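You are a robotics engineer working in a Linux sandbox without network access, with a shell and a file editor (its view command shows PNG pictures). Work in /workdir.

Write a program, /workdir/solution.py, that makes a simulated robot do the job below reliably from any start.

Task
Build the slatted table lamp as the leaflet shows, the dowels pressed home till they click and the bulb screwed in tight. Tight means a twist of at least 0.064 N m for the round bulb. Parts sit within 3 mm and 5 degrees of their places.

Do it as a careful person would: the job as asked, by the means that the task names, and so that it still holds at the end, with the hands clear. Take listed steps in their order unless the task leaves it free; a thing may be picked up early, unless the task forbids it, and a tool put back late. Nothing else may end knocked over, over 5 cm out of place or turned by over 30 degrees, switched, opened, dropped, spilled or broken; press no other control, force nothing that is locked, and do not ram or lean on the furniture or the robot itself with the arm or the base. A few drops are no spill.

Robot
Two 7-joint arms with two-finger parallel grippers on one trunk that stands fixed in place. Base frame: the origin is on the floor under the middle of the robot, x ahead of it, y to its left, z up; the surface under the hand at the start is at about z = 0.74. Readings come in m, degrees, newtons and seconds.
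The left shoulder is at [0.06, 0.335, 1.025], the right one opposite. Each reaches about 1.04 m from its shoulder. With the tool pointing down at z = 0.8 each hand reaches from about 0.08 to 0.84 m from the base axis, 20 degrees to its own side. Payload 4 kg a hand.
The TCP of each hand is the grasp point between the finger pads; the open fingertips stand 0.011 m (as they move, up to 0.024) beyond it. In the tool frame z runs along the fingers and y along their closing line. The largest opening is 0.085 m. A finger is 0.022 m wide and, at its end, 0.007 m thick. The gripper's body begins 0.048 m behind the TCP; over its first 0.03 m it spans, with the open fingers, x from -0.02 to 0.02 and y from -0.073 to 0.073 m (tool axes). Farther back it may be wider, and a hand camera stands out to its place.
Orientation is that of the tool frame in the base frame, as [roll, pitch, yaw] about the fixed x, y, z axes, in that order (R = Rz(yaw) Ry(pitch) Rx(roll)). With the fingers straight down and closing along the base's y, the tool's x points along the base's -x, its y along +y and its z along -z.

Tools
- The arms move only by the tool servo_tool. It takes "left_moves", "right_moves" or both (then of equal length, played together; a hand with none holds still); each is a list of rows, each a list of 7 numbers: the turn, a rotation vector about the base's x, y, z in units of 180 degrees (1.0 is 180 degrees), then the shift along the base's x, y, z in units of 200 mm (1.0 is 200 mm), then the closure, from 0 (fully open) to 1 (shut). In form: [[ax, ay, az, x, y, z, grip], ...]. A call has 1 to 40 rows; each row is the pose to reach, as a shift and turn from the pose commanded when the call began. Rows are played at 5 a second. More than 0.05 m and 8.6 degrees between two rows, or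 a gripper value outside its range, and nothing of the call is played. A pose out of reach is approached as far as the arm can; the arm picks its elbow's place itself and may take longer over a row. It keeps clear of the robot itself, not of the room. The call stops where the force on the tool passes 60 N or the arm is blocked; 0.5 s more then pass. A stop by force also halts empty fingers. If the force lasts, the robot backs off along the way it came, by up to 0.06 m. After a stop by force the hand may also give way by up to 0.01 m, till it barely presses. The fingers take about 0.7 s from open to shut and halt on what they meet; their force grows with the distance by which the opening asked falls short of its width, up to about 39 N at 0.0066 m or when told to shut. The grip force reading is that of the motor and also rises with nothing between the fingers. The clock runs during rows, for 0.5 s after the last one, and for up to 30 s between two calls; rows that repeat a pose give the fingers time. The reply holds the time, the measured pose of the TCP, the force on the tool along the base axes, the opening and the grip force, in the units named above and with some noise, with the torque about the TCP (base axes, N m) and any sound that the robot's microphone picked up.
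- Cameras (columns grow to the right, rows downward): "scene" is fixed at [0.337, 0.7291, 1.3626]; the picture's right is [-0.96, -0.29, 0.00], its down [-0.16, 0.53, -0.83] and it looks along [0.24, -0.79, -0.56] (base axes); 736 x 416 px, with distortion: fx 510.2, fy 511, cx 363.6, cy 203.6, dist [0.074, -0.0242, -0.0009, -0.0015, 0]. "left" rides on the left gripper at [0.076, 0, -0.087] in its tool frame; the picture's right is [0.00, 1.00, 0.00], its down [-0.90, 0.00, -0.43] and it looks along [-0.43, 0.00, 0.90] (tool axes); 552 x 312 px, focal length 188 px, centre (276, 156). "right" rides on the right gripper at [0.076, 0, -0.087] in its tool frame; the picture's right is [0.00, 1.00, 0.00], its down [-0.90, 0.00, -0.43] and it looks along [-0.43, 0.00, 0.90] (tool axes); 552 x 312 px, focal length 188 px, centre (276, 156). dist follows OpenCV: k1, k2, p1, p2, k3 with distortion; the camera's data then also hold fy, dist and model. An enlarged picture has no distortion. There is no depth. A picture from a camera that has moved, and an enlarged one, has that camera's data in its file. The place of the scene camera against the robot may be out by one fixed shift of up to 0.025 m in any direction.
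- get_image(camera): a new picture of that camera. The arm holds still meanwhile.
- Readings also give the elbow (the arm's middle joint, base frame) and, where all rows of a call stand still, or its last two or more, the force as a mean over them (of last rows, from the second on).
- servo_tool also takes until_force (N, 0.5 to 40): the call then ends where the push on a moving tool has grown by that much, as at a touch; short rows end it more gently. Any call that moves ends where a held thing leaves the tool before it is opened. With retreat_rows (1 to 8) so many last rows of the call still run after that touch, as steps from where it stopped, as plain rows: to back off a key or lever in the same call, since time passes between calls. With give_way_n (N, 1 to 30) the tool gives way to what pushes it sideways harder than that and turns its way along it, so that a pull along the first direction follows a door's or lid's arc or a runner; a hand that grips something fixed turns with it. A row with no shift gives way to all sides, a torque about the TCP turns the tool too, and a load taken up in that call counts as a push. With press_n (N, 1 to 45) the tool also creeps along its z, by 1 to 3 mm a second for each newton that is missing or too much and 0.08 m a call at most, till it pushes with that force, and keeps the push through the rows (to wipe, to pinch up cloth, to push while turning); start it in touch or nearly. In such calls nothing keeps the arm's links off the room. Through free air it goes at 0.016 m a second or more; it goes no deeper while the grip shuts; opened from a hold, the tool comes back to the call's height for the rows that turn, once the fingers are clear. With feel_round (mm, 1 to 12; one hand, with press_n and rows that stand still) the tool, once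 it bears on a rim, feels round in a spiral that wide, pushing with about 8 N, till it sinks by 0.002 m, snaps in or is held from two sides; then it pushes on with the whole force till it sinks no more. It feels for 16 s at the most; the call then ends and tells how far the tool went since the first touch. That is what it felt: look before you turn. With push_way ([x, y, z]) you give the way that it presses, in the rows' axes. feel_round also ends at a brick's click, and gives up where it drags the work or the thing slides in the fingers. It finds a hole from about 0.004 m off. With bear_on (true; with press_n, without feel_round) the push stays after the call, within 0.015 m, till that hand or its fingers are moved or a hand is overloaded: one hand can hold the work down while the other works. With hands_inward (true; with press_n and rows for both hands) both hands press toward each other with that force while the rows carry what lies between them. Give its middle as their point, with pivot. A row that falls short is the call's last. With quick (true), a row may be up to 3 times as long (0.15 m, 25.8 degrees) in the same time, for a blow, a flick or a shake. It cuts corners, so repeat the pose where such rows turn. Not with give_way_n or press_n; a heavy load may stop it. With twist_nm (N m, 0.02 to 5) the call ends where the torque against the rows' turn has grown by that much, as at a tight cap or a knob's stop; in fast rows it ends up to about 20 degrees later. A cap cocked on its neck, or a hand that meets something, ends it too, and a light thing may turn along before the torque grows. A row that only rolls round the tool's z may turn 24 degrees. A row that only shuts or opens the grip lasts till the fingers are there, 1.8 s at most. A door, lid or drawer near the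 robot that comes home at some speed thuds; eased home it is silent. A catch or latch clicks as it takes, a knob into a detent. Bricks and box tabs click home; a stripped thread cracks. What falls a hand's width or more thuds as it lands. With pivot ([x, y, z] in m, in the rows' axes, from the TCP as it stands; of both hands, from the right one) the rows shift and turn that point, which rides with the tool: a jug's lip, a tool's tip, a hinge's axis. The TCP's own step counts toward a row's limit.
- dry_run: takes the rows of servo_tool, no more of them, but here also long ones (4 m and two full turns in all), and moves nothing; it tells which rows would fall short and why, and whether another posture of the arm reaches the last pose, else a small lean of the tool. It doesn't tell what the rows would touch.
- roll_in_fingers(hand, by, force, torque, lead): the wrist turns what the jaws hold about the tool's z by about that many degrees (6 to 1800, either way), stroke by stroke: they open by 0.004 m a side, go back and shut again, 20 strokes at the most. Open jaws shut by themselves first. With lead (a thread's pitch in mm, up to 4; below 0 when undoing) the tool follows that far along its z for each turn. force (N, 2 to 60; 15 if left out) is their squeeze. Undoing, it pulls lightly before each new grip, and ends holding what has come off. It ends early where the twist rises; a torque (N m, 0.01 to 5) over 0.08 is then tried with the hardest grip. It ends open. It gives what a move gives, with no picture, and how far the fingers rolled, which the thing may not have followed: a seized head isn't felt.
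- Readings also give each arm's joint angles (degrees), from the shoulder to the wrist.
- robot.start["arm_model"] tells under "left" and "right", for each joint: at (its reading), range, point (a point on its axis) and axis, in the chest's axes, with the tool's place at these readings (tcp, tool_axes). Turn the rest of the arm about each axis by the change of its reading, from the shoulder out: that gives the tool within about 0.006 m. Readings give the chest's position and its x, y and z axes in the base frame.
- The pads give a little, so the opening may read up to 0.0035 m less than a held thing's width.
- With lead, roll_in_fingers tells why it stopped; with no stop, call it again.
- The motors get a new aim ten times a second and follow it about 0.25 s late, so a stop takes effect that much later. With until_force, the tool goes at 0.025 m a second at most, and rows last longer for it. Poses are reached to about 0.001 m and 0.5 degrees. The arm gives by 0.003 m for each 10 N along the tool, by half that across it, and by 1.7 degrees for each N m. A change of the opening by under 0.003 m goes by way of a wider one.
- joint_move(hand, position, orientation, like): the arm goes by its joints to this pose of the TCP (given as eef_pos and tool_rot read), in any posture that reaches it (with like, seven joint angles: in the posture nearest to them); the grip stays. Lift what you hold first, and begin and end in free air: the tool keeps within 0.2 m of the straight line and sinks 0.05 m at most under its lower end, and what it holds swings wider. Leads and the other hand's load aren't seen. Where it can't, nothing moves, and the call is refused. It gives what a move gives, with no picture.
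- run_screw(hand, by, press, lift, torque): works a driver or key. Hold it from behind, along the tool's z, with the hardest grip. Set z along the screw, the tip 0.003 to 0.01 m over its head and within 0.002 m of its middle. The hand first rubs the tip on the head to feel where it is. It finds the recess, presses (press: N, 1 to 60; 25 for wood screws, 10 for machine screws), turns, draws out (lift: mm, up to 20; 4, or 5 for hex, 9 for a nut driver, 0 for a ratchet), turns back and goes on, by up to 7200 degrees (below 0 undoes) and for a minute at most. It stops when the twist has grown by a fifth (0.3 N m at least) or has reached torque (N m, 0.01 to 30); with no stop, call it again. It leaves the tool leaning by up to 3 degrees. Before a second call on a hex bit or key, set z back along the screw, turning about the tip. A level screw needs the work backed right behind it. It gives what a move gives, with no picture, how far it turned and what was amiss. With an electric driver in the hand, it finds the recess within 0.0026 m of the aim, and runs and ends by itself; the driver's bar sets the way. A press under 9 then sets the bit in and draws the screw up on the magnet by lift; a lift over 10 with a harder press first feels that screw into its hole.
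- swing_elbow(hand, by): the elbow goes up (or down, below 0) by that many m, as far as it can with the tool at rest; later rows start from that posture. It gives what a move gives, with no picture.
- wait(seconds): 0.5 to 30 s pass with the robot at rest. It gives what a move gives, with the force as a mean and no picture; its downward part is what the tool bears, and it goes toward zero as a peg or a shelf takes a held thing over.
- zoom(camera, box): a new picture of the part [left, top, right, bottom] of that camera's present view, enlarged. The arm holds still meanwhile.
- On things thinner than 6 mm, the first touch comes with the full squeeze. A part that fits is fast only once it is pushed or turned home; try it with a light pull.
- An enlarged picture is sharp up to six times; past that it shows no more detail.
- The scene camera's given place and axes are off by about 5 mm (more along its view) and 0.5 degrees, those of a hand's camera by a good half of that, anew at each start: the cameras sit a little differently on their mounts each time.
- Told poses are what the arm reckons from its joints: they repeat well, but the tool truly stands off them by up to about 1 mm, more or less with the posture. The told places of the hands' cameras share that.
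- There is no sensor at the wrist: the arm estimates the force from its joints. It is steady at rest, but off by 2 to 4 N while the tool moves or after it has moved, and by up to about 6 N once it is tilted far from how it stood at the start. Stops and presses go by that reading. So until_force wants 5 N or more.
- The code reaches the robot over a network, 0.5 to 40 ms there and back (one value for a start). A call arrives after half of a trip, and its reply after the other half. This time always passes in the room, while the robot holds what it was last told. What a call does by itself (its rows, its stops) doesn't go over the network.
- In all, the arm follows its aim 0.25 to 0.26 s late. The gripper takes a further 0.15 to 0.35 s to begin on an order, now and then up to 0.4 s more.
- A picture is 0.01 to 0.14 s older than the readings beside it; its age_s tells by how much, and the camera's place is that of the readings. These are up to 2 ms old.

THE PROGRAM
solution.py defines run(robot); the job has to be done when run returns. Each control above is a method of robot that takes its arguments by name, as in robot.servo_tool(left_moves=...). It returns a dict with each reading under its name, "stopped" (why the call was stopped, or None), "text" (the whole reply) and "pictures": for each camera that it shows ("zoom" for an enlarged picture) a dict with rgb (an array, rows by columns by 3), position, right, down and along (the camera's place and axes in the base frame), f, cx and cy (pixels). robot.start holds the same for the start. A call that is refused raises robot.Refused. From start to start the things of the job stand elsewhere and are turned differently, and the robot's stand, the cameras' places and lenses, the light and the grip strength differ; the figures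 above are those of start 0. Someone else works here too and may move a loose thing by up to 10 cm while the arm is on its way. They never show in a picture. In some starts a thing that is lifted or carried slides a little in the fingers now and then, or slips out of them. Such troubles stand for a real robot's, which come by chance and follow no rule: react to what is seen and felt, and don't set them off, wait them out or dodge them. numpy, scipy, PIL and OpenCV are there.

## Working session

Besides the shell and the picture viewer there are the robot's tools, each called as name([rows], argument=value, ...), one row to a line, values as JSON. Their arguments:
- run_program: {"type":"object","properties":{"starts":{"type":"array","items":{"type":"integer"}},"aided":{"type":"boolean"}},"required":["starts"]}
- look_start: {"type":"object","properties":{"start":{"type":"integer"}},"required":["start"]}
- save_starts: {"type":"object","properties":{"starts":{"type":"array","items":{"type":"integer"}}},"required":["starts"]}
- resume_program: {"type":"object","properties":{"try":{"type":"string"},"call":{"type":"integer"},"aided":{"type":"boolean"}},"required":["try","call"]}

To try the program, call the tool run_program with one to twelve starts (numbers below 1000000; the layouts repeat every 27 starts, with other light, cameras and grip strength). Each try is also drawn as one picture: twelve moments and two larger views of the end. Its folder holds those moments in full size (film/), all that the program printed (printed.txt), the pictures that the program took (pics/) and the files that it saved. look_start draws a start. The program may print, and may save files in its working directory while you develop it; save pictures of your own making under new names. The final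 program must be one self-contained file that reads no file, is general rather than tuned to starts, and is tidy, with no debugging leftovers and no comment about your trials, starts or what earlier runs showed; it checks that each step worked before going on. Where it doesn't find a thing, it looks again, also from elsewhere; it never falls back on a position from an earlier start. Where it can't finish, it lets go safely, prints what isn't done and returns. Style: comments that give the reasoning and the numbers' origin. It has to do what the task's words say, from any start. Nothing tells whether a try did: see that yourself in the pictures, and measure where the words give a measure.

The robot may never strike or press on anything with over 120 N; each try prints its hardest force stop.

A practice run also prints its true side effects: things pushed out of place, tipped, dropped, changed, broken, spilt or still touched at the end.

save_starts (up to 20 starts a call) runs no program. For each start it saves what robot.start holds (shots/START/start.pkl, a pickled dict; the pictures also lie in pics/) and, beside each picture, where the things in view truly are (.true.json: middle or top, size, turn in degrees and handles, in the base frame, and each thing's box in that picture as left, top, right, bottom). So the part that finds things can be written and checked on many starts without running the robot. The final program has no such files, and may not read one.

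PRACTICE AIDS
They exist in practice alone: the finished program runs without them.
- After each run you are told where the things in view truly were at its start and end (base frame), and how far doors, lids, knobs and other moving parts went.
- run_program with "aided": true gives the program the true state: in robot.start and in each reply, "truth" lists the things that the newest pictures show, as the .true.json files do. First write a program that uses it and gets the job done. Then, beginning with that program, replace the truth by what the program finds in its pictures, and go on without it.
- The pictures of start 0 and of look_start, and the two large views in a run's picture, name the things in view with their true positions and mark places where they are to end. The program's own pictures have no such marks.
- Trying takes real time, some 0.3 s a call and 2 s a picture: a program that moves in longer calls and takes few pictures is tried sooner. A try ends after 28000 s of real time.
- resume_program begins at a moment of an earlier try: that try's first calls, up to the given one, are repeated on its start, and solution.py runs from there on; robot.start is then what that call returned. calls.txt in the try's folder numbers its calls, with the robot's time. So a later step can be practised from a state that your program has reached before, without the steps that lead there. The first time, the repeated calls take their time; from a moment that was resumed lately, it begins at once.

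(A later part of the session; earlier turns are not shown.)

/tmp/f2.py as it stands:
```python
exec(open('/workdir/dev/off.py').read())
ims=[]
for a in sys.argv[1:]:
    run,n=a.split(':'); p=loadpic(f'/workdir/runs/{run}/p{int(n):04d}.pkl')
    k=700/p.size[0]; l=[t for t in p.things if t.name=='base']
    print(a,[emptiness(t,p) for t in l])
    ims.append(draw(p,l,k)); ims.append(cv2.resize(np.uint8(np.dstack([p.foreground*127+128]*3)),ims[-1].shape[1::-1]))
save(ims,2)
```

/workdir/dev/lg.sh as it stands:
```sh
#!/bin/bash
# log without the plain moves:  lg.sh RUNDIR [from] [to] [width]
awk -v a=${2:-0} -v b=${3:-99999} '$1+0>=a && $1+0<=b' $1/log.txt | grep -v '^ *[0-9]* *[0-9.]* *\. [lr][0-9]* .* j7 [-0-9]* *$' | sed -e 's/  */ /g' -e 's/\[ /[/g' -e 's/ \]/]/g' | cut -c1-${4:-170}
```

```bash
cd /workdir && sed -n 300,378p src/80_job.py; cat src/40_vision.py
```

```text
    def relocate(self, thing):
        """Bring a part to a free spot, and nearer to its posture in the lamp; tells if it could.

        A hand can lean by 45 degrees to either side, so one move can tip a part up. A slat on
        its side is stood on its end, to be gripped by its other two faces next.
        """
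        spots, shape = self.free_spots(thing), thing.shape

        def everywhere(rest):
            return [flat(*spot, TABLE, yaw) @ rest for spot in spots for yaw in range(0, 360, 30)]

        def righting(part):
            on_side = shape in (LONG, SHORT) and abs(part.T[2, 1]) > 0.9
            return everywhere(lying(shape, 'y', 90) if on_side else np.eye(4))

        found = shape is not DOWEL and self.plan(thing, righting(thing), rolled=True)
        if not found and (perched(thing) or not upright(thing)):
            # Then it is laid where, and in such a way that, the next move can tip it up.
            laid = (Thing(shape, T) for rest, _, _ in POSTURES[thing.name][1:] for T in everywhere(rest))
            goals = [part.T for part in laid
                     if plan(self.arms, part, righting(part), self.others(thing), self.clutter, SPARES[0])]
            found = goals and self.plan(thing, goals, rolled=True)
        if found:
            self.pick(found)
            self.put_down(found.goal)
        return bool(found)

    def shove(self, thing):
        """Push a part with the shut hand to where it has the most room; tells if it could."""
        others = self.others(thing)

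        def room(body, way):
            """The gaps round a thing as it goes this way."""
            moved = [Thing(body.shape, pose(s * way) @ body.T) for s in np.linspace(0, 1, 6)]
            return [min(gap(t, others), t.distance(self.clutter), 0.03) for t in moved]

        length = heading(thing.T[:3, 2 if thing.shape in ROUND else 0])
        ways = [far * turned('z', length + turn)[:3, 0] for far in (0.04, 0.08, 0.12) for turn in range(0, 360, 30)]
        ways = sorted((way for way in ways if min(room(thing, way)) > -3 * MM), key=lambda way: -room(thing, way)[-1])
        for way, aside, twist, lean, arm in product(
                ways, (0, 9, -9), (90, -90, 0, 180), (0 * Y, -20 * Y, 20 * Y, -20 * X, 20 * X), self.arms):
            # The fingers, up to 13 mm from their middle, start 6 mm from the part's rear end.
            along, corners = unit(way), thing.corners
            rear = corners[corners @ along < (corners @ along).min() + 3 * MM].mean(0)
            tip = rear - along * 19 * MM + np.cross(UP, along) * aside * MM
            hand = backed(tool_pose(tip, heading(way) + twist, lean), fingertip(0))
            hand = raised(hand, TABLE + 2.5 * MM - hand_at(hand, 0).corners[:, 2].min())
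            push = pose(way + 6 * MM * along)
            if (arm.strain(np.array([hand, push @ hand]), 0.03, 58).max() < np.inf
                    and gap(hand_at(hand, 0), [thing]) > 2 * MM
                    and min(room(hand_at(hand, 0), push[:3, 3])) > 2 * MM):
                before = thing.T
                self.use(arm).travel(backed(hand, 0.06))
                arm.fingers(0)
                self.measure(thing)
                hand = thing.T @ inv(before) @ hand
                if not (arm.feel(hand) and arm.feel(push @ hand, force=2 * TOUCH)):
                    raise Trouble(f'the {thing.name} could not be pushed')
                thing.T = pose(way) @ thing.T
                self.lose(thing)
                arm.glide(backed(pose(-6 * MM * along) @ arm.T, 0.05))
                return True
        return False

    def free(self, thing):
        """Get a part out of an awkward place: lift it, else lift a neighbour away, else push it."""
        neighbours = sorted((other for other in self.others(thing) if other.name not in ('base', 'rack')
                             and gap(thing, [other]) < 0.025), key=lambda other: gap(thing, [other]))
        if not (any(map(self.relocate, [thing, *neighbours])) or (not perched(thing) and self.shove(thing))):
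            raise Unfinished(f'there is no way to grip the {thing.name}')

    def tidy(self):
        """Find what was lost. If a part lies on others, lay it on the table and tell so.

        A dowel is centred by the pads however it lies, so it is taken straight from there.
        """
        self.seek_strays()
        strays = [thing for thing in self.others() if perched(thing) and thing.shape is not DOWEL]
        if strays:
# ---------------------------------------------------------------- fitting shapes to pictures

EDGE = 0.12     # a step in colour of this share of the brightness is an edge rather than grain


class Picture:
    """A hand camera's picture. in_front is the hand and its load as they stood for it."""

    def __init__(self, data, arm, in_front):
        self.rgb, self.arm, self.in_front = np.float32(data['rgb']), arm, in_front
        self.f, self.centre = data['f'], np.array([data['cx'], data['cy']])
        self.size = np.array(self.rgb.shape[1::-1])
        self.told = pose(data['position'])
        self.told[:3, :3] = np.transpose([data[axis] for axis in ('right', 'down', 'along')])
        # Brightness and two colour differences; red against green tells wood from the table.
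        mix = np.float32([[1 / 3, 1 / 3, 1 / 3], [2, -2, 0], [0, -1, 1]])
        self.colour = cv2.GaussianBlur(self.rgb @ mix.T, (0, 0), 0.6)

    @property
    def T(self):
        return self.told @ self.arm.mount

    def project(self, points, T=None):
        local = apply(inv(self.T if T is None else T), points)
        return self.centre + self.f * local[..., :2] / np.maximum(local[..., 2:], 1e-3)

    def shows(self, points, others=()):
        """Which points lie within the picture and behind none of the others."""
        pixels = self.project(points)
        shown = ((pixels > 2) & (pixels < self.size - 3)).all(-1)
        for other in others:
            shown &= ~other.hides(points, self.T[:3, 3], 1.5 * MM)
        return shown

    @cached_property
    def foreground(self):
        """Per pixel: +1 on a thing, -1 on the table, 0 on the hand and off the work area.

        Every part is redder than the table, in shadow and in glare too. Pale parts lose their
        colour in strong light, but are then far brighter, or near the red channel's limit of 255.
        """
        u, v = np.meshgrid(*[np.arange(1.5, n, 4) for n in self.size])
        rays = np.stack([u - self.centre[0], v - self.centre[1], 0 * u + self.f], -1) @ self.T[:3, :3].T
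        eye = self.T[:3, 3]
        spots = (eye + rays * (eye[2] - TABLE) / np.maximum(-rays[..., 2:], 1)).reshape(-1, 3)
        hand = np.any([thing.hides(spots, eye, 2 * MM) for thing in self.in_front], 0)
        table = (~hand & inside(spots)).reshape(u.shape)
        rgb = cv2.GaussianBlur(self.rgb, (0, 0), 0.8)
        logs = np.log(rgb + 8)
        red, bright = logs[..., 0] - logs[..., 1], logs.mean(2)
        red, bright = (a - np.percentile(a[2::4, 2::4][table], 40) for a in (red, bright))
        sure = np.max([(red - 0.06) / 0.03, (bright - 0.55) / 0.1, (rgb[..., 0] - 230) / 8], 0).clip(-1, 1)
        return np.float32(sure * cv2.resize(np.float32(table), self.size))


def inside(points):
    low, high = np.transpose(WORK_AREA)
    return ((points[..., :2] > low) & (points[..., :2] < high)).all(-1)


class Trace:
    """The lines of a thing that a picture should show, and the edges that it does show there."""

    def __init__(self, thing, picture, others):
        self.picture, eye = picture, picture.T[:3, 3]
        lines = thing.lines(eye)
        length = norm(np.diff(picture.project(lines), axis=1)[:, 0], axis=1)
        lines = lines[picture.shows(lines.mean(1)) & (length > 1)]
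        # Shrunk, a thing doesn't hide its own edges; grown, another one hides doubtful ones.
        for other in {thing, *others, *picture.in_front}:
            lines = lines[~other.hides(lines.mean(1), eye, -0.5 * MM if other is thing else 1.5 * MM)]
        self.lines, self.points = lines, lines.mean(1)
        self.mm = MM * picture.f / norm(self.points - eye, axis=1)      # pixels per mm

    def scan(self, shift, reach):
        """Edge strength across each shifted line, in half pixels as far as reach pixels."""
        a, b = self.picture.project(apply(shift, self.lines)).transpose(1, 0, 2)
        self.pixels, self.normals = (a + b) / 2, unit(b - a)[:, ::-1] * (1, -1)
        steps = np.arange(-2 * np.ceil(reach) - 2, 2 * np.ceil(reach) + 3) / 2
        across = self.normals[:, None] * steps[:, None]
        colour = np.mean([cv2.remap(self.picture.colour, np.float32((a + w * (b - a))[:, None] + across),
                                    None, cv2.INTER_LINEAR, borderMode=cv2.BORDER_REPLICATE)
                          for w in (1 / 6, 1 / 2, 5 / 6)], 0)
        brightness = colour[..., :1].mean(1) + 15
        return steps[2:-2], norm(colour[:, 4:] - colour[:, :-4], axis=2) / brightness

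    def offsets(self, shift, camera=None):
        """How far the shifted lines stand across those of the last scan, in pixels."""
        pixels = self.picture.project(apply(shift, self.points), camera)
        return np.sum((pixels - self.pixels) * self.normals, 1)

    def match(self, shift, gate):
        """Pair each shifted line with the best edge within about gate mm, if there is one."""
        width = np.maximum(gate * self.mm, 1.2)[:, None]
        steps, strength = self.scan(shift, width.max() + 1)
        before, here, after = strength[:, :-2], strength[:, 1:-1], strength[:, 2:]
        where = steps[1:-1] + (after - before) / np.maximum(4 * (2 * here - before - after), 1e-6)
        peak = (here >= before) & (here > after) & (here > EDGE) & (np.abs(where) < width)
        merit = np.where(peak, here / (here + EDGE) * (1 - 0.5 * (where / width) ** 2), 0)
        self.found = peak.any(1)
        self.edges = where[np.arange(len(where)), merit.argmax(1)]

    def misfit(self, shift, camera=None):
        """Distances from the paired edges, in units of their scatter (0.4 pixels + 0.2 mm)."""
        return ((self.offsets(shift, camera) - self.edges) / (0.4 + 0.2 * self.mm))[self.found]


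def freedoms(frame, lever, **reach):
    """A function from numbers (mm) to a small motion along (xyz) and about (XYZ) frame's axes.

    The keywords name the freedoms and say how many mm each may be out. A turn is counted by
    the way that it moves a point lever metres from the frame's origin.
    """
    columns, back = ['xyzXYZ'.index(name) for name in reach], inv(frame)

    def motion(numbers):
        twist = np.zeros(6)
        twist[columns] = MM * np.asarray(numbers)
        return frame @ pose(twist[:3], np.degrees(twist[3:] / lever)) @ back

    motion.reach = np.array(list(reach.values()), float)
    return motion


def sliding(thing, reach=12):
    """What a thing on the table can do. Turning a round one about its axis changes nothing."""
    turn = {} if thing.shape in ROUND and upright(thing) else {'Z': reach}
    return freedoms(pose(thing.middle), thing.shape.radius, x=reach, y=reach, **turn)


# The pose found, the share of the thing's lines that then lie on an edge, and their number.
Fit = namedtuple('Fit', 'T share count')


def fit(thing, pictures, others, motion):
    """Find the motion that lays a thing's lines on the edges seen."""
    traces = [Trace(thing, picture, others) for picture in pictures]
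    traces = [trace for trace in traces if len(trace.lines) > 3]
    numbers, reach = 0 * motion.reach, motion.reach
    if not traces:
        return Fit(thing.T, 0.0, 0)
    # Parallel edges lie a few mm apart, so a whole grid of the wider freedoms is tried first.
    while reach.max() > 1.5:
        step = np.where(reach > 1.5, reach / 7, 0)
        grid = np.array(list(product(*[s * np.arange(-7, 8) if s else [0] for s in step])))
        votes = -norm((numbers + grid) / motion.reach, axis=1)
        for trace in traces:
            steps, strength = trace.scan(motion(numbers), 1.8 * reach.max() * trace.mm.max())
            slack = 1 + 2 * round(step.max() * trace.mm.mean())
            strength = cv2.dilate(np.float32(strength ** 2 / (strength ** 2 + EDGE ** 2)), np.ones((1, slack)))
            rates = np.array([trace.offsets(motion(numbers + one)) for one in np.eye(len(numbers))])
            cells = np.clip(2 * (grid @ rates - steps[0]) + 0.5, 0, len(steps) - 1).astype(int)
            votes += strength[np.arange(len(strength)), cells].sum(1)
        numbers, reach = numbers + grid[votes.argmax()], 1.5 * step

    # Then each line is drawn to its edge. Neighbouring pieces err alike, so all of them count
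    # as 12 measurements; what the picture leaves open stays as it is.
    def misfit(more):
        misses = np.concatenate([trace.misfit(motion(start + more)) for trace in traces])
        misses *= np.sqrt(12 / max(len(misses), 12) / np.hypot(1, misses))      # outliers count less
        return np.r_[more / 3, (start + more) / motion.reach, misses]

    for gate in (1.5, 0.8):
        start = numbers
        for trace in traces:
            trace.match(motion(start), gate)
        numbers = start + least_squares(misfit, 0 * start, max_nfev=8).x
    for trace in traces:
        trace.match(motion(numbers), 1.5)
    found = np.concatenate([trace.found for trace in traces])
    return Fit(motion(numbers) @ thing.T, found.mean(), len(found))


def first_best(fits, margin):
    """The best of some fits, where a later one must beat the earlier ones by a margin."""
    best = fits[0]
    for other in fits[1:]:
        if other.share > best.share + margin:
            best = other
    return best


def calibrate(arm, pictures, thing):
    """Find how the camera sits on its mount, from views of one thing from several sides.

    The told place is out by some 3 mm and 0.3 degrees: hence the lever of 3 mm / 0.3 degrees.
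    Till then a thing seems to float, so each view's first fit is free in height too.
    """
    slide, mount = sliding(thing), freedoms(np.eye(4), 0.57, **dict.fromkeys('xyzXYZ', 3))
    floating = freedoms(pose(thing.middle), thing.shape.radius, x=15, y=15, z=12, Z=10)
    arm.mount, numbers = np.eye(4), np.zeros(9)
    traces = [Trace(thing, picture, []) for picture in pictures]
    shifts = [fit(thing, [picture], [], floating).T @ inv(thing.T) for picture in pictures]
    for gate in (2.0, 1.5, 1.0, 1.0):
        for trace, shift in zip(traces, shifts):
            trace.match(shift, gate)
        numbers = least_squares(lambda n: np.concatenate(
            [n[:6]] + [t.misfit(slide(n[6:]), t.picture.told @ mount(n[:6])) for t in traces]),
            numbers, loss='soft_l1', f_scale=2).x
        arm.mount, shifts = mount(numbers[:6]), [slide(numbers[6:])] * len(traces)
    thing.T = shifts[0] @ thing.T
    return np.concatenate([trace.found for trace in traces]).mean()
```

```bash
cd /workdir && bash dev/lg.sh runs/015_start114 306 360 190 | head -70
```

```text
 307 683.2 . l10u12 [527.3 -77.8 900.3] [-180. 3. -90.] F [-0.8 -0.1 0.2] w24.0 j1 32 j2 54 j7 36 
 308 688.9 . l26u12 [527.2 -77.1 832.6] [-180. 3. -90.] F [1.8 3.2 4.5] w24.0 j1 32 j2 57 j7 34 
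 308 688.9 > release
 310 692.8 off [0.2 -1.5 -2.4] [-0. -0. -0.]
 310 692.8 > lose long slat[526. -22. 815.]
 310 692.8 > inspect long slat
 313 696.1 FIT inspect base share 0.70 n 261 moved [-0.1 -0.2 0.] [0. 0. 0.] err [-0.8 -0.9 0.] yaw -0.3 tilt 0.0/0
 313 696.1 FIT inspect long slat share 0.40 n 77 moved [-0.7 -0.5 0.] [0.1 -0.2 0.6] err [-1.5 -0.7 -30.] yaw 0.4 tilt 0.2/3
 313 696.1 FIT inspect long slat share 0.74 n 77 moved [-0.1 0.2 10.1] [-0.3 -0. -0.1] err [-0.9 0.1 -3.9] yaw -0.4 tilt 0.3/3
 313 696.1 FIT inspect long slat share 0.75 n 76 moved [-0.1 0.2 -19.6] [-0.3 0. -0.1] err [-0.9 0.1 -3.6] yaw -0.4 tilt 0.3/3
 313 696.1 FIT inspect long slat share 0.66 n 79 moved [1.1 -0.6 -1.6] [-0. 0.2 -0.] err [0.3 -0.8 44.4] yaw -0.3 tilt 0.2/3
 313 696.1 FIT inspect long slat share 0.61 n 87 moved [-0.2 0.1 -16.1] [0.3 -0. -0.1] err [-1. -0. 59.9] yaw -0.3 tilt 0.3/3
 313 696.1 < inspect 0.0261 cpu 0.2
 313 696.1 > push_home long slat 0.0261
 317 714.2 . r21u6 [536.2 -56.1 841.8] [156. 0. -90.] F [-1.9 -2. -0.2] w0.0 j1 15 j2 63 j7 -124 
 318 718.9 . r21u12 [535.8 -56.2 811.3] [156. -0. -90.] F [-3.1 -3.7 10.3] w0.0 j1 16 j2 65 j7 -124 
 318 718.9 off [-0.4 -0. 5.6] [-0.3 -0.1 -0.]
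 319 720.1 off [0.1 -0.5 -5.4] [-0.2 0. -0.]
 324 734.2 . r20u6 [536.9 15.9 841.7] [180. 24. -0.] F [-0.8 -0.9 0.3] w0.0 j1 21 j2 71 j7 -42 
 325 738.5 . r20u12 [536.5 15.3 814.1] [-180. 24. -0.] F [-0.9 -2.4 2.1] w0.0 j1 20 j2 73 j7 -43 STOP row 19
 326 739.8 > inspect long slat
 329 747.5 FIT inspect base share 0.90 n 244 moved [0.2 0.1 0.] [0. 0. 0.] err [-0.6 -0.8 0.] yaw -0.3 tilt 0.0/0
 329 747.5 FIT inspect long slat share 0.83 n 60 moved [-0.1 -0.6 -0.] [0.1 -0. -0.1] err [-0.7 -0.6 -0.] yaw -0.4 tilt 0.1/0
 329 747.5 FIT inspect long slat share 0.84 n 57 moved [-0. -0.7 -11.1] [0. 0. -0.2] err [-0.6 -0.7 4.9] yaw -0.4 tilt 0.0/0
 329 747.5 FIT inspect long slat share 0.51 n 51 moved [0.9 -1.2 -19.1] [0.2 0.2 -0.1] err [0.3 -1.2 26.9] yaw -0.4 tilt 0.2/0
 329 747.5 FIT inspect long slat share 0.74 n 47 moved [-0.1 1.1 11.9] [-0.1 0. 0.1] err [-0.7 1.1 87.9] yaw -0.1 tilt 0.1/0
 329 747.5 FIT inspect long slat share 0.80 n 55 moved [-0.3 0.8 -14.8] [-0.1 -0.1 0.1] err [-1. 0.8 91.2] yaw -0.1 tilt 0.1/0
 329 747.5 < inspect -0.0000 cpu 0.2
 329 747.5 > push_home long slat -0.0000
 333 764.3 . r24u6 [536.1 -55.9 816.3] [156. -0. -90.] F [-2.5 -0.6 0.7] w0.0 j1 17 j2 64 j7 -122 
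 334 766.5 . r8u12 [537. -56. 811.1] [156. 0. -90.] F [-3.5 -2.5 10.2] w0.0 j1 17 j2 64 j7 -122 
 334 766.5 off [0.6 0.1 5.4] [0.2 -0.3 -0.1]
 335 767.6 off [0.1 -0.5 -5.1] [-0. -0.1 -0.]
 340 782.7 . r25u6 [536.4 15.7 815.3] [-180. 24. -0.] F [-1.1 -1.7 -0.9] w0.0 j1 21 j2 72 j7 -41 
 341 784.4 . r7u12 [537. 15.7 814.1] [-180. 24. -0.] F [-1.9 -1.3 0.5] w0.0 j1 21 j2 72 j7 -41 STOP row 6 
 342 785.7 > inspect long slat
 345 793.0 FIT inspect base share 0.88 n 264 moved [0.5 -0.5 0.] [0. 0. -0.] err [-0.1 -1.3 0.] yaw -0.3 tilt 0.0/0
 345 793.0 FIT inspect long slat share 0.79 n 58 moved [0.1 -0.2 -0.] [0.1 -0. -0.] err [-0. -0.8 -0.] yaw -0.3 tilt 0.1/0
 345 793.0 FIT inspect long slat share 0.75 n 85 moved [-0.1 0.1 -6.6] [-0. 0.4 0.] err [-0.2 -0.5 9.4] yaw -0.3 tilt 0.4/0
 345 793.0 FIT inspect long slat share 0.53 n 80 moved [0.3 1. 0.2] [-0.2 0.3 0.] err [0.2 0.5 46.2] yaw -0.3 tilt 0.4/0
 345 793.0 FIT inspect long slat share 0.51 n 70 moved [0.5 -0. -14.3] [-0. 0.4 0.] err [0.3 -0.6 61.7] yaw -0.3 tilt 0.4/0
 345 793.0 FIT inspect long slat share 0.53 n 72 moved [1. 0.8 13.2] [-0.2 0.3 0.1] err [0.9 0.3 119.2] yaw -0.2 tilt 0.4/0
 345 793.0 < inspect -0.0000 cpu 0.2
 345 793.0 > push_home long slat -0.0000
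 348 802.7 . r25u6 [536.8 -56.8 815.5] [156. 0. -90.] F [-1.7 -1.3 0.5] w0.0 j1 18 j2 64 j7 -120 
 349 804.6 . r7u12 [537.5 -56.3 811.1] [156. 0. -90.] F [-5. -2.8 9.1] w0.0 j1 18 j2 64 j7 -120 
 349 804.6 off [0.7 0.3 5.4] [-0. -0.2 -0.2]
 350 805.7 off [-0.8 -0.3 -5.3] [-0. -0. 0.]
 355 820.8 . r25u6 [536.6 16.1 815.8] [-180. 24. 0.] F [-0.5 -0.8 -0.5] w0.0 j1 22 j2 71 j7 -40 
 356 822.6 . r8u12 [537.4 16.3 814.1] [180. 24. -0.] F [-1.7 -1.9 1.9] w0.0 j1 22 j2 72 j7 -40 STOP row 6 
 357 824.0 > inspect long slat
 360 831.2 FIT inspect base share 0.89 n 262 moved [-0.2 -0.2 0.] [0. 0. 0.] err [-0.3 -1.5 0.] yaw -0.3 tilt 0.0/0
 360 831.2 FIT inspect long slat share 0.83 n 58 moved [0.1 -0.2 -0.] [0. -0. -0.1] err [-0.2 -0.9 -0.] yaw -0.3 tilt 0.1/0
 360 831.2 FIT inspect long slat share 0.86 n 86 moved [-0.1 -0.1 -15.1] [0.1 0.6 -0.] err [-0.4 -0.9 0.9] yaw -0.3 tilt 0.6/0
 360 831.2 FIT inspect long slat share 0.59 n 80 moved [0.3 1. -3.] [-0.1 0.4 0.1] err [0.1 0.3 43.] yaw -0.2 tilt 0.5/0
 360 831.2 FIT inspect long slat share 0.55 n 71 moved [0.7 -0. -10.3] [-0. 0.5 0.] err [0.4 -0.7 65.7] yaw -0.2 tilt 0.5/0
 360 831.2 FIT inspect long slat share 0.54 n 72 moved [1.2 0.6 6.4] [-0.2 0.4 0.2] err [0.9 -0.1 112.4] yaw -0.1 tilt 0.4/0
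 360 831.2 < inspect -0.0000 cpu 0.2
 360 831.2 > push_home long slat -0.0000
```

```bash
cd /workdir && grep -n "u12\|> push_home\|< inspect" runs/015_start119/log.txt | awk '$2>300' | sed -n 1,14p | cut -c1-150; bash dev/lg.sh runs/015_start114 272 306 170 | head -50; cat dev/off.py; cat src/30_shapes.py | sed -n 1,186p
```

```text
467: 302  666.9  < inspect 0.0000 cpu 0.1
468: 302  666.9  > push_home dowel 0.0000
483: 310  681.4  < inspect -0.0000 cpu 0.1
514: 327  719.8    . r10u12 [499.8 -81.  846.5] [180.  -0.  45.] F [0.6 1.2 0. ] w39.5 j1 8 j2 44 j7 -9 
515: 328  721.1    . r4u12 [499.8 -81.  843.1] [180.  -0.  45.] F [0.1 0.1 4.6] w39.5 j1 9 j2 44 j7 -9 
526: 333  727.2  < inspect 0.0074 cpu 0.1
544: 344  818.3  < inspect 0.0000 cpu 0.2
575: 361  847.7    . r9u12 [499.8 -80.5 934.7] [180.  -0.  44.] F [1.7 0.1 0.3] w55.3 j1 24 j2 32 j7 10 
576: 362  853.6    . r27u12 [500.  -80.3 862.3] [180.  -0.  44.] F [ 0.5 -0.4  4.2] w55.3 j1 24 j2 37 j7 9 
589: 367  859.4  < inspect 0.0000 cpu 0.2
627: 389  898.5    . l9u12 [ 558.2 -121.1  899.2] [180.  -0. -76.] F [-1.6  1.6  0.7] w23.9 j1 41 j2 59 j7 32 
628: 390  904.0    . l25u12 [ 557.8 -120.9  831.6] [180.  -0. -76.] F [-1.4  0.5  0.4] w23.9 j1 40 j2 61 j7 32 
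642: 395  910.3  < inspect -0.0000 cpu 0.2
675: 412  937.6    . l9u12 [ 469.7 -143.8  899.1] [180.  -0. -76.] F [-1.   1.1 -1. ] w23.9 j1 47 j2 50 j7 24 
 272 629.6 . l5u6 [521.7 -74.6 917.1] [-180. 0. -90.] F [2. -0.9 2.4] w24.0 j1 30 j2 51 j7 36 
 273 629.6 FIT measure_load long slat share 0.89 n 57 moved [-0.4 0.1 -0.1] [-0. -0. 0.1] err [-1.3 0.4 4.1] yaw 0.6 tilt 0.3/4
 273 629.6 FIT measure_load long slat share 0.93 n 57 moved [0. 0. -4.3] [-3.3 0. -0.1] err [-0.9 0.3 -0.1] yaw 0.4 tilt 3.0/4
 273 629.6 FIT measure_load long slat share 0.93 n 57 moved [0. 0. -4.4] [-3.4 0. -0.1] err [-0.9 0.3 -0.2] yaw 0.4 tilt 3.1/4
 273 629.6 FIT measure_load long slat share 0.91 n 57 moved [0. 0.2 -3.8] [-2.7 0. -0.1] err [-0.9 0.5 0.3] yaw 0.4 tilt 2.5/4
 273 629.6 FIT measure_lamp base share 0.55 n 192 moved [0.2 -0.1 0.] [0. 0. 0.1] err [-6.4 -0.7 -0.] yaw -0.3 tilt 0.0/0
 273 629.6 FIT measure_lamp base share 0.55 n 192 moved [0.2 -0.1 0.] [0. 0. 0.1] err [-6.4 -0.7 -0.] yaw -0.3 tilt 0.0/0
 273 629.6 > lose base[475. -20. 810.]
 274 631.1 > seek_strays
 276 636.0 DISC 1 wanted 1 pics 0.4s: base[479 -19 810]
 278 641.4 FIT measure_load long slat share 0.83 n 58 moved [0.2 -0.1 -0.1] [-0. 0. 0.1] err [-1.8 0.6 3.9] yaw 0.1 tilt 0.3/4
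 278 641.4 FIT measure_load long slat share 0.93 n 58 moved [0.5 -0.3 -3.4] [-2.7 0. -0.1] err [-1.5 0.5 0.6] yaw -0.1 tilt 2.8/4
 278 641.4 FIT measure_load long slat share 0.93 n 58 moved [0.5 -0.3 -3.8] [-3.1 0. -0.1] err [-1.5 0.5 0.2] yaw -0.1 tilt 3.3/4
 278 641.4 FIT measure_load long slat share 0.93 n 58 moved [0.5 -0.2 -2.9] [-2. 0. -0.1] err [-1.5 0.6 1.1] yaw -0.1 tilt 2.2/4
 278 641.4 FIT measure_lamp base share 0.58 n 189 moved [-3.6 -0.5 0.] [0. 0. 0.8] err [-6. -0.5 0.] yaw -0.5 tilt 0.0/0
 278 641.4 FIT measure_lamp base share 0.60 n 189 moved [-4. -0.6 0.] [0. 0. 0.9] err [-6.5 -0.6 0.] yaw -0.4 tilt 0.0/0
 279 643.0 . l5u6 [521.7 -75.6 917.] [-180. 3. -90.] F [0.9 -0.5 0.] w24.0 j1 32 j2 52 j7 37 
 280 643.0 FIT measure_load long slat share 0.95 n 60 moved [-0.3 -0.2 -0.1] [0. 0. -0.] err [-1. -0.2 0.8] yaw -0.5 tilt 0.2/2
 280 643.0 FIT measure_load long slat share 0.95 n 60 moved [-0.3 0. -0.5] [-0.1 0. -0.] err [-0.9 -0. 0.4] yaw -0.5 tilt 0.2/2
 280 643.0 FIT measure_load long slat share 0.95 n 60 moved [-0.3 0. -0.6] [-0.3 0. -0.] err [-0.9 -0. 0.3] yaw -0.5 tilt 0.3/2
 280 643.0 FIT measure_load long slat share 0.95 n 60 moved [-0.3 0. -0.5] [-0.1 0. -0.] err [-0.9 -0. 0.4] yaw -0.5 tilt 0.2/2
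 280 643.0 FIT measure_lamp base share 0.57 n 170 moved [0. -0.2 -0.] [0. 0. -0.1] err [-6.5 -0.7 0.] yaw -0.5 tilt 0.0/0
 280 643.0 FIT measure_lamp base share 0.57 n 170 moved [0. -0.2 0.] [0. 0. -0.1] err [-6.5 -0.7 0.] yaw -0.5 tilt 0.0/0
 282 646.9 . l10u12 [522.7 -76.3 908.] [-179. 3. -90.] F [-0.9 0.8 0.9] w24.0 j1 32 j2 52 j7 35 STOP row 10
 284 649.3 . l3u6 [521.6 -75.6 916.8] [-180. 3. -90.] F [0. -0.3 -0.3] w24.0 j1 32 j2 52 j7 36 
 285 649.3 FIT measure_load long slat share 0.97 n 61 moved [0. 0. 0.] [0. -0. 0.] err [-1.2 0.9 -1.1] yaw -0.4 tilt 0.3/0
 285 649.3 FIT measure_load long slat share 0.97 n 61 moved [-0. 0.1 1.] [0.9 -0. 0.] err [-1.2 1. -0.1] yaw -0.4 tilt 1.2/0
 285 649.3 FIT measure_load long slat share 0.97 n 61 moved [-0. 0.1 1.] [1. -0. 0.] err [-1.2 1. -0.1] yaw -0.4 tilt 1.3/0
 285 649.3 FIT measure_load long slat share 0.97 n 61 moved [-0. 0.1 0.9] [0.8 -0. 0.] err [-1.2 1. -0.2] yaw -0.4 tilt 1.1/0
 285 649.3 FIT measure_lamp base share 0.58 n 170 moved [-0.1 0. 0.] [0. 0. 0.2] err [-6.6 -0.7 0.] yaw -0.3 tilt 0.0/0
 285 649.3 FIT measure_lamp base share 0.59 n 170 moved [-0.2 0. 0.] [0. 0. 0.1] err [-6.6 -0.7 0.] yaw -0.3 tilt 0.0/0
 285 649.3 > lose base[474. -20. 810.]
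 286 650.8 > seek_strays
 288 655.7 DISC 1 wanted 1 pics 0.4s: base[479 -19 810]
 290 661.1 FIT measure_load long slat share 0.93 n 61 moved [-0.1 -0.2 0.] [0. -0. -0.] err [-1.8 0.3 -0.2] yaw -0.3 tilt 0.3/0
 290 661.1 FIT measure_load long slat share 0.92 n 61 moved [-0.1 -0. 0.5] [0.8 -0. 0.] err [-1.8 0.5 0.3] yaw -0.3 tilt 0.9/0
 290 661.1 FIT measure_load long slat share 0.93 n 61 moved [-0.1 0. 0.5] [0.8 0. -0.] err [-1.8 0.5 0.3] yaw -0.3 tilt 0.9/0
 290 661.1 FIT measure_load long slat share 0.92 n 61 moved [-0.1 -0.1 0.4] [0.7 -0. 0.] err [-1.8 0.4 0.2] yaw -0.3 tilt 0.8/0
 290 661.1 FIT measure_lamp base share 0.52 n 194 moved [1.3 -0.6 0.] [0. 0. 0.5] err [-0.6 -0.8 0.] yaw -0.4 tilt 0.0/0
 290 661.1 FIT measure_lamp base share 0.56 n 194 moved [-4.8 -0.6 -0.] [0. 0. 0.4] err [-6.8 -0.7 0.] yaw -0.4 tilt 0.0/0
 291 662.8 . l5u6 [521.7 -75.2 917.1] [-180. 3. -91.] F [0.7 -0.5 0.4] w24.0 j1 32 j2 52 j7 36 
 292 662.8 FIT measure_load long slat share 0.97 n 61 moved [0.2 0. 0.] [0. -0. 0.] err [-1.5 0.1 -0.9] yaw 0.2 tilt 0.4/1
 292 662.8 FIT measure_load long slat share 0.95 n 61 moved [0.2 0.2 0.8] [1. -0. 0.] err [-1.5 0.2 -0.2] yaw 0.2 tilt 1.2/1
 292 662.8 FIT measure_load long slat share 0.95 n 61 moved [0.2 0.2 0.8] [1. -0. 0.] err [-1.5 0.2 -0.1] yaw 0.2 tilt 1.2/1
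 292 662.8 FIT measure_load long slat share 0.95 n 61 moved [0.2 0.2 0.7] [0.9 -0. 0.] err [-1.5 0.2 -0.3] yaw 0.2 tilt 1.1/1
 292 662.8 FIT measure_lamp base share 0.58 n 170 moved [0.5 -0. 0.] [0. 0. -0.] err [-6.3 -0.7 0.] yaw -0.4 tilt 0.0/0
 292 662.8 FIT measure_lamp base share 0.58 n 170 moved [0.5 -0. 0.] [0. 0. -0.] err [-6.3 -0.7 0.] yaw -0.5 tilt 0.0/0
 294 666.9 . l10u12 [519. -75.7 907.9] [-179. 3. -90.] F [1. 0.2 9.8] w24.0 j1 32 j2 52 j7 35 
 294 666.9 off [0.6 -0.4 7.7] [0.1 -0.8 -0.1]
 295 668.0 off [-0.7 0.6 -7.5] [0. 0.6 -0.1]
# offline helpers
import glob, pickle, time, sys
exec(''.join(open(f).read() for f in sorted(glob.glob('/workdir/src/*.py'))))
from PIL import Image
np.set_printoptions(precision=4,suppress=True,linewidth=200)
class FA:
    def __init__(s): s.mount=np.eye(4)
NAMES={'lamp base':BASE,'tube shade':TUBE,'round bulb':BULB,'long slat':LONG,'short slat':SHORT,'lamp frame':FRAME,'beech dowel':DOWEL}
def survey(s):
    S=pickle.load(open(f'/workdir/runs/007_start{s}/survey.pkl','rb')); A={'left':FA(),'right':FA()}
    P=[Picture(e['pic'],A[e['hand']],[hand_at(e['T'],min(e['w'],0.085))]) for e in S]
    tr={}
    for e in S:
        for t in e['truth'] or []:
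            if t['name'] in NAMES: tr[(t['name'],tuple(t['centre']))]=Thing(NAMES[t['name']],flat(*t['centre'][:2],t['foot_top_z'][0],t['yaw']))
    return P,list(tr.values()),A
def draw(p,things,scale=2,others=(),hand=False):
    im=cv2.resize(np.uint8(p.rgb),None,fx=scale,fy=scale,interpolation=cv2.INTER_CUBIC)
    for t in things:
        tr=Trace(t,p,[o for o in [*things,*others,*p.in_front] if o is not t])
        if len(tr.lines)==0: continue
        tr.match(np.eye(4),0.8)
        for q,f in zip(tr.pixels,tr.found): cv2.circle(im,np.int32(((q+0.5)*scale-0.5)*16),14,(0,0,255) if f else (255,0,0),-1,cv2.LINE_AA,4)
    if hand:
        h=p.in_front[0]
        for c in h.shape.solids[:7]:
            w=apply(h.T,c); H=ConvexHull(w); seg=chop(w[np.vstack([H.simplices[:,:2],H.simplices[:,1:],H.simplices[:,::2]])],0.002).reshape(-1,3)
            seg=seg[apply(inv(p.T),seg)[:,2]>0.01]
            if len(seg): cv2.polylines(im,[cv2.convexHull(np.int32((p.project(seg)+0.5)*scale))],True,(255,255,0),1)
    return im
def save(ims,cols,out='/tmp/m.png'):
    while len(ims)%cols: ims.append(0*ims[0])
    Image.fromarray(np.vstack([np.hstack(ims[i:i+cols]) for i in range(0,len(ims),cols)])).save(out)
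def calib_truth(P,T,A):
    mount=freedoms(np.eye(4),0.57,**dict.fromkeys('xyzXYZ',3))
    for n,a in A.items():
        PP=[p for p in P if p.arm is a]; num=np.zeros(6)
        G=[t for t in T if t.shape in(BASE,LONG,SHORT,FRAME)]
        trs=[]
        for p in PP:
            for t in G:
                tr=Trace(t,p,[o for o in T+p.in_front if o is not t])
                if len(tr.lines)>40: trs.append((tr,fit(t,[p],T,sliding(t,8))[0]))
        for g in (1.5,1.0):
            for tr,M in trs: tr.match(M if g>1.2 else np.eye(4),g)
            num=least_squares(lambda n:np.concatenate([n]+[t.misfit(np.eye(4),t.picture.told@mount(n)) for t,_ in trs]),num,loss='soft_l1',f_scale=2).x
            a.mount=mount(num)
        a.num=num
def csurvey(s):
    P,T,A=survey(s); f=f'/tmp/cal{s}.pkl'
    try: M=pickle.load(open(f,'rb'))
    except Exception: calib_truth(P,T,A); M={n:a.mount for n,a in A.items()}; pickle.dump(M,open(f,'wb')); print(s,[a.num.round(1) for a in A.values()])
    for n in A: A[n].mount=M[n]
    return P,T,A
import json, os
LENS=np.eye(4); LENS[:3,3]=(0.076,0,-0.087); LENS[:3,:3]=np.transpose([(0,1,0),(-0.9026,0,-0.4305),(-0.4305,0,0.9026)])
def rawpics(run,mounts=None,w=0.085):
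    A={'left':FA(),'right':FA()}; P=[]
    for k,m in zip(A,mounts or []): A[k].mount=m
    for f in sorted(glob.glob(f'/workdir/runs/{run}/pics/*.json'),key=lambda f:int(os.path.basename(f).split('_')[0])):
        nm=os.path.basename(f)[:-5].split('_')[1]
        if nm not in A or os.path.basename(f).startswith('000'): continue
        d=json.load(open(f)); d['rgb']=np.array(Image.open(f[:-4]+'png').convert('RGB')); d.setdefault('f',188); d.setdefault('cx',276); d.setdefault('cy',156)
        p=Picture(d,A[nm],[]); p.in_front=[hand_at(p.told@inv(LENS),w)]; p.file=f; P.append(p)
    return P
SH={s.name:s for s in (BASE,RACK,FRAME,TUBE,BULB,DOWEL,LONG,SHORT)}
def lampshape(done):
    s=BASE
    for st in STEPS[:done]: s=s.plus(st.shape,st.place)
    return s
def loadpic(f):
    d=pickle.load(open(f,'rb')); a=FA(); a.mount=d['mount']; t=d['told']
    data=dict(rgb=cv2.imdecode(d['png'],1),f=d['f'],cx=d['centre'][0],cy=d['centre'][1],position=t[:3,3],right=t[:3,0],down=t[:3,1],along=t[:3,2])
    p=Picture(data,a,[hand_at(d['T'],d['opening'])]+([Thing(SH[d['load'][0]],d['load'][1])] if d['load'] else []))
    p.d=d; p.things=[Thing(lampshape(d['done']) if n=='base' else SH[n],T) for n,T in d['things']]
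    return p
# ---------------------------------------------------------------- shapes

def block(x, y, z):
    """Corners of a box; each side is a (from, to) in mm, or a size about the origin."""
    return MM * np.array(list(product(*[s if np.ndim(s) else (-s / 2, s / 2) for s in (x, y, z)])))


def circle(radius, z, centre=(0, 0), count=24):
    a = np.arange(count) * 2 * np.pi / count
    return MM * np.c_[centre[0] + radius * np.cos(a), centre[1] + radius * np.sin(a), 0 * a + z]


def lathe(*profile):
    """Corners of a round body from its (radius, height) pairs in mm."""
    return np.vstack([circle(radius, z) for radius, z in profile])


def chop(pairs, step=5 * MM):
    """Lines, given by their ends, cut into short pieces: an array of pieces x 2 x 3."""
    cuts = [np.linspace(a, b, max(1, round(norm(b - a) / step)) + 1) for a, b in pairs]
    return np.concatenate([np.stack([c[:-1], c[1:]], 1) for c in cuts])


def loop(corners):
    return chop(zip(corners, np.roll(corners, 1, 0)))


def box_edges(corners):
    return chop((a, b) for a, b in combinations(corners, 2) if np.sum(a != b) == 1)


def hole_rims(centres, radius, *heights):
    return [loop(circle(radius, z, centre, 12)) for centre in centres for z in heights]


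class Shape:
    """Convex solids, which hide and obstruct, and the sharp edges that show on them.

    The outline of a round solid depends on the viewpoint, so it is worked out per picture.
    """

    def __init__(self, name, blocks=(), rounds=(), edges=()):
        self.name, self.blocks, self.rounds, self.solids = name, blocks, rounds, [*blocks, *rounds]
        self.edges = np.concatenate([np.zeros((0, 2, 3)), *edges])
        hulls = [ConvexHull(corners) for corners in self.solids]
        self.planes = [np.unique(hull.equations.round(6), axis=0) for hull in hulls]
        skin = np.vstack([chop(hull.points[np.vstack([hull.simplices[:, :2], hull.simplices[:, 1:]])])
                          .reshape(-1, 3) for hull in hulls] + self.solids)
        self.skin = skin[np.unique((skin / (3 * MM)).round(), axis=0, return_index=True)[1]]
        self.corners = np.vstack(self.solids)
        self.middle = (self.corners.min(0) + self.corners.max(0)) / 2
        self.radius = norm(self.corners - self.middle, axis=1).max()

    def plus(self, other, T):
        """This shape with another one built in at the pose T. Round parts have too much play
        to tell where the whole is, so they hide and obstruct but bring no lines."""
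        return Shape(self.name, [*self.blocks, *[apply(T, corners) for corners in other.solids]], self.rounds,
                     [self.edges] + ([] if other.rounds else [apply(T, other.edges)]))


class Thing:
    """A shape at a pose in the base frame."""

    def __init__(self, shape, T):
        self.shape, self.T = shape, T

    @property
    def name(self):
        return self.shape.name

    @property
    def skin(self):
        return apply(self.T, self.shape.skin)

    @property
    def middle(self):
        return apply(self.T, self.shape.middle)

    @property
    def corners(self):
        return apply(self.T, self.shape.corners)

    def lines(self, eye):
        """Pieces of the sharp edges and of the outlines seen from eye, hidden ones included."""
        pieces = [apply(self.T, self.shape.edges)]
        for corners in self.shape.rounds:
            corners = apply(self.T, corners)
            view = apply(inv(pose(eye, swing(UP, unit(corners.mean(0) - eye)))), corners)
            rim = cv2.convexHull(np.float32(view[:, :2] / view[:, 2:]), returnPoints=False)
            pieces.append(loop(corners[rim[:, 0]]))
        return np.concatenate(pieces)

    def hides(self, points, eye, grow):
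        """Which points this thing, grown all round, hides. The lens's own housing doesn't."""
        local = inv(self.T)
        far = apply(local, points)
        near = apply(local, eye + 0.03 * unit(points - eye))
        hidden = np.zeros(len(points), bool)
        passing = norm(np.cross(unit(near - far), self.shape.middle - far), axis=1)
        rays = np.flatnonzero(passing < self.shape.radius + grow)
        for planes in self.shape.planes if len(rays) else ():
            # A ray hits a convex solid if it has entered every face before it leaves one.
            a, b = (end[rays] @ planes[:, :3].T + planes[:, 3] - grow for end in (far, near))
            crossing = a / np.where(a == b, 1e-12, a - b)
            enters = np.where(a >= b, crossing, 0).max(1, initial=0)
            leaves = np.where(a < b, crossing, 1).min(1, initial=1)
            hidden[rays] |= enters < leaves
        return hidden

    def distances(self, points):
        """How far the points are from this thing (below zero: inside); too little at corners."""
        local, distances = apply(inv(self.T), points), np.full(len(points), FAR)
        near = norm(local - self.shape.middle, axis=1) < self.shape.radius + FAR
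        distances[near] = np.min([(local[near] @ planes[:, :3].T + planes[:, 3]).max(1)
                                  for planes in self.shape.planes], 0)
        return distances

    def distance(self, points):
        return self.distances(points).min(initial=FAR)


def upright(thing):
    return abs(thing.T[2, 2]) > 0.9


FAR = 0.07      # gaps wider than this are not told apart


def gap(thing, others):
    """The narrowest gap between a thing and the others; below zero where they overlap."""
    gaps, skin = [FAR], thing.skin
    for other in others:
        if norm(other.middle - thing.middle) < other.shape.radius + thing.shape.radius + FAR:
            gaps += [other.distance(skin), thing.distance(other.skin)]
    return min(gaps)


def slat(name, length):
    body, holes = block(length, 24, (0, 22)), [(s * (length / 2 - 16), 0) for s in (-1, 1)]
    return Shape(name, [body], edges=[box_edges(body), *hole_rims(holes, 5.6, 0, 22)])


# The kit, measured in close-up pictures (mm). A part's origin is the middle of its underside.
HOLES = list(product((-66, 66), (-46, 46)))
BASE = Shape('base', [block(176, 136, (0, 26))], [lathe((24, 26), (24, 33)), lathe((17, 26), (17, 56))],
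             [box_edges(block(176, 136, (0, 26))), *hole_rims(HOLES, 5.2, 26)])
DOWEL = Shape('dowel', rounds=[lathe((3.8, 0), (5, 1.5), (5, 128.5), (3.8, 130))])
BULB = Shape('bulb', rounds=[
    lathe(*[(20 * np.cos(a), 52 + 20 * np.sin(a)) for a in np.radians(range(-50, 90, 15))]),
    lathe((12.7, 0), (14.8, 42))])
TUBE = Shape('tube shade', rounds=[lathe((28, 0), (28, 104))],
             edges=[loop(circle(r, z)) for r in (24.8, 28) for z in (0, 104)])
LONG, SHORT = slat('long slat', 164), slat('short slat', 124)
FRAME = Shape('frame', [block(164, side, (0, 18)) for side in ((-62, -34), (34, 62))]
              + [block(side, 124, (0, 18)) for side in ((-82, -54), (54, 82))],
              edges=[box_edges(block(164, 124, (0, 18))), box_edges(block(108, 68, (0, 18))),
                     *hole_rims(HOLES, 5.6, 0, 18)])

ROUND = (DOWEL, BULB, TUBE)
RACK = Shape('rack', [block(250, 52, (0, 26))], edges=[box_edges(block(250, 52, (0, 26)))])


def fingertip(opening):
    """How far the fingertips stand beyond the TCP: each finger swings on a 57 mm link."""
    return np.sqrt(0.0571 ** 2 - (opening / 2 - 0.0049) ** 2) - 0.032


@lru_cache(None)
def gripper(opening_mm):
    """The hand in its tool frame, from the data sheet and side views by the other hand (mm)."""
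    pad, tip = opening_mm / 2, fingertip(opening_mm * MM) / MM
    pieces = [
        [block(22, (pad, pad + 7), (tip - 40, tip)), block(22, (pad, pad + 13), (tip - 40, tip - 10))],
        [block(39, (pad + 1, pad + 13), (tip - 48, tip - 40)), block(39, (6, 19), (-88, -78))],
        [block(27, (pad + 7, pad + 28), (tip - 54, tip - 45)), block(27, (30, 69), (-82, -70))]]
    fingers = [np.vstack(piece) * (1, side, 1) for piece in pieces for side in (-1, 1)]
    palm = np.vstack([block(30, 44, (-60, -50)), block(34, 92, (-105, -80))])
    return Shape('hand', fingers + [
        palm, lathe((42, -100), (45, -300))[::2], block((-57, -30), 40, (-130, -85)),
        block((55, 100), 40, (-125, -85)), block((30, 85), 100, (-185, -135))])


def hand_at(T, opening):
    return Thing(gripper(round(opening / MM)), T)
```

```bash
cd /workdir && python3 /tmp/f2.py 015_start114:278 015_start114:292 015_start114:290; grep -n "u12\|> push_home\|< inspect" runs/015_start119/log.txt | awk '$2>415' | sed -n 1,10p | cut -c1-150
```

```text
015_start114:278 [np.float64(0.005549389567147614)]
015_start114:292 [np.float64(0.044444444444444446)]
015_start114:290 [np.float64(0.0)]
690: 418  949.4  < inspect 0.0256 cpu 0.2
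691: 418  949.4  > push_home long slat 0.0256
695: 422  965.7   . l20u12 [437.3 -58.6 814.2] [ 180.   24. -166.] F [-0.8  0.5  2.7] w0.0 j1 51 j2 44 j7 71 STOP row 18
701: 428  980.9   . l20u12 [ 455.2 -128.6  814.5] [ 180.   24. -166.] F [-1.2  0.9  0.9] w0.0 j1 53 j2 51 j7 77 STOP row 19
713: 433  996.1  < inspect -0.0000 cpu 0.2
714: 433  996.1  > push_home long slat -0.0000
719: 438 1017.0   . l7u12 [437.2 -58.9 814.4] [-180.   24. -166.] F [-0.4  2.7  0. ] w0.0 j1 50 j2 44 j7 69 STOP row 6 
725: 444 1030.7   . l7u12 [ 454.5 -128.8  814.3] [-180.   24. -166.] F [-0.9  0.7 -0.1] w0.0 j1 52 j2 51 j7 75 STOP row 6 
736: 448 1039.7  < inspect -0.0000 cpu 0.2
737: 448 1039.7  > push_home long slat -0.0000
```

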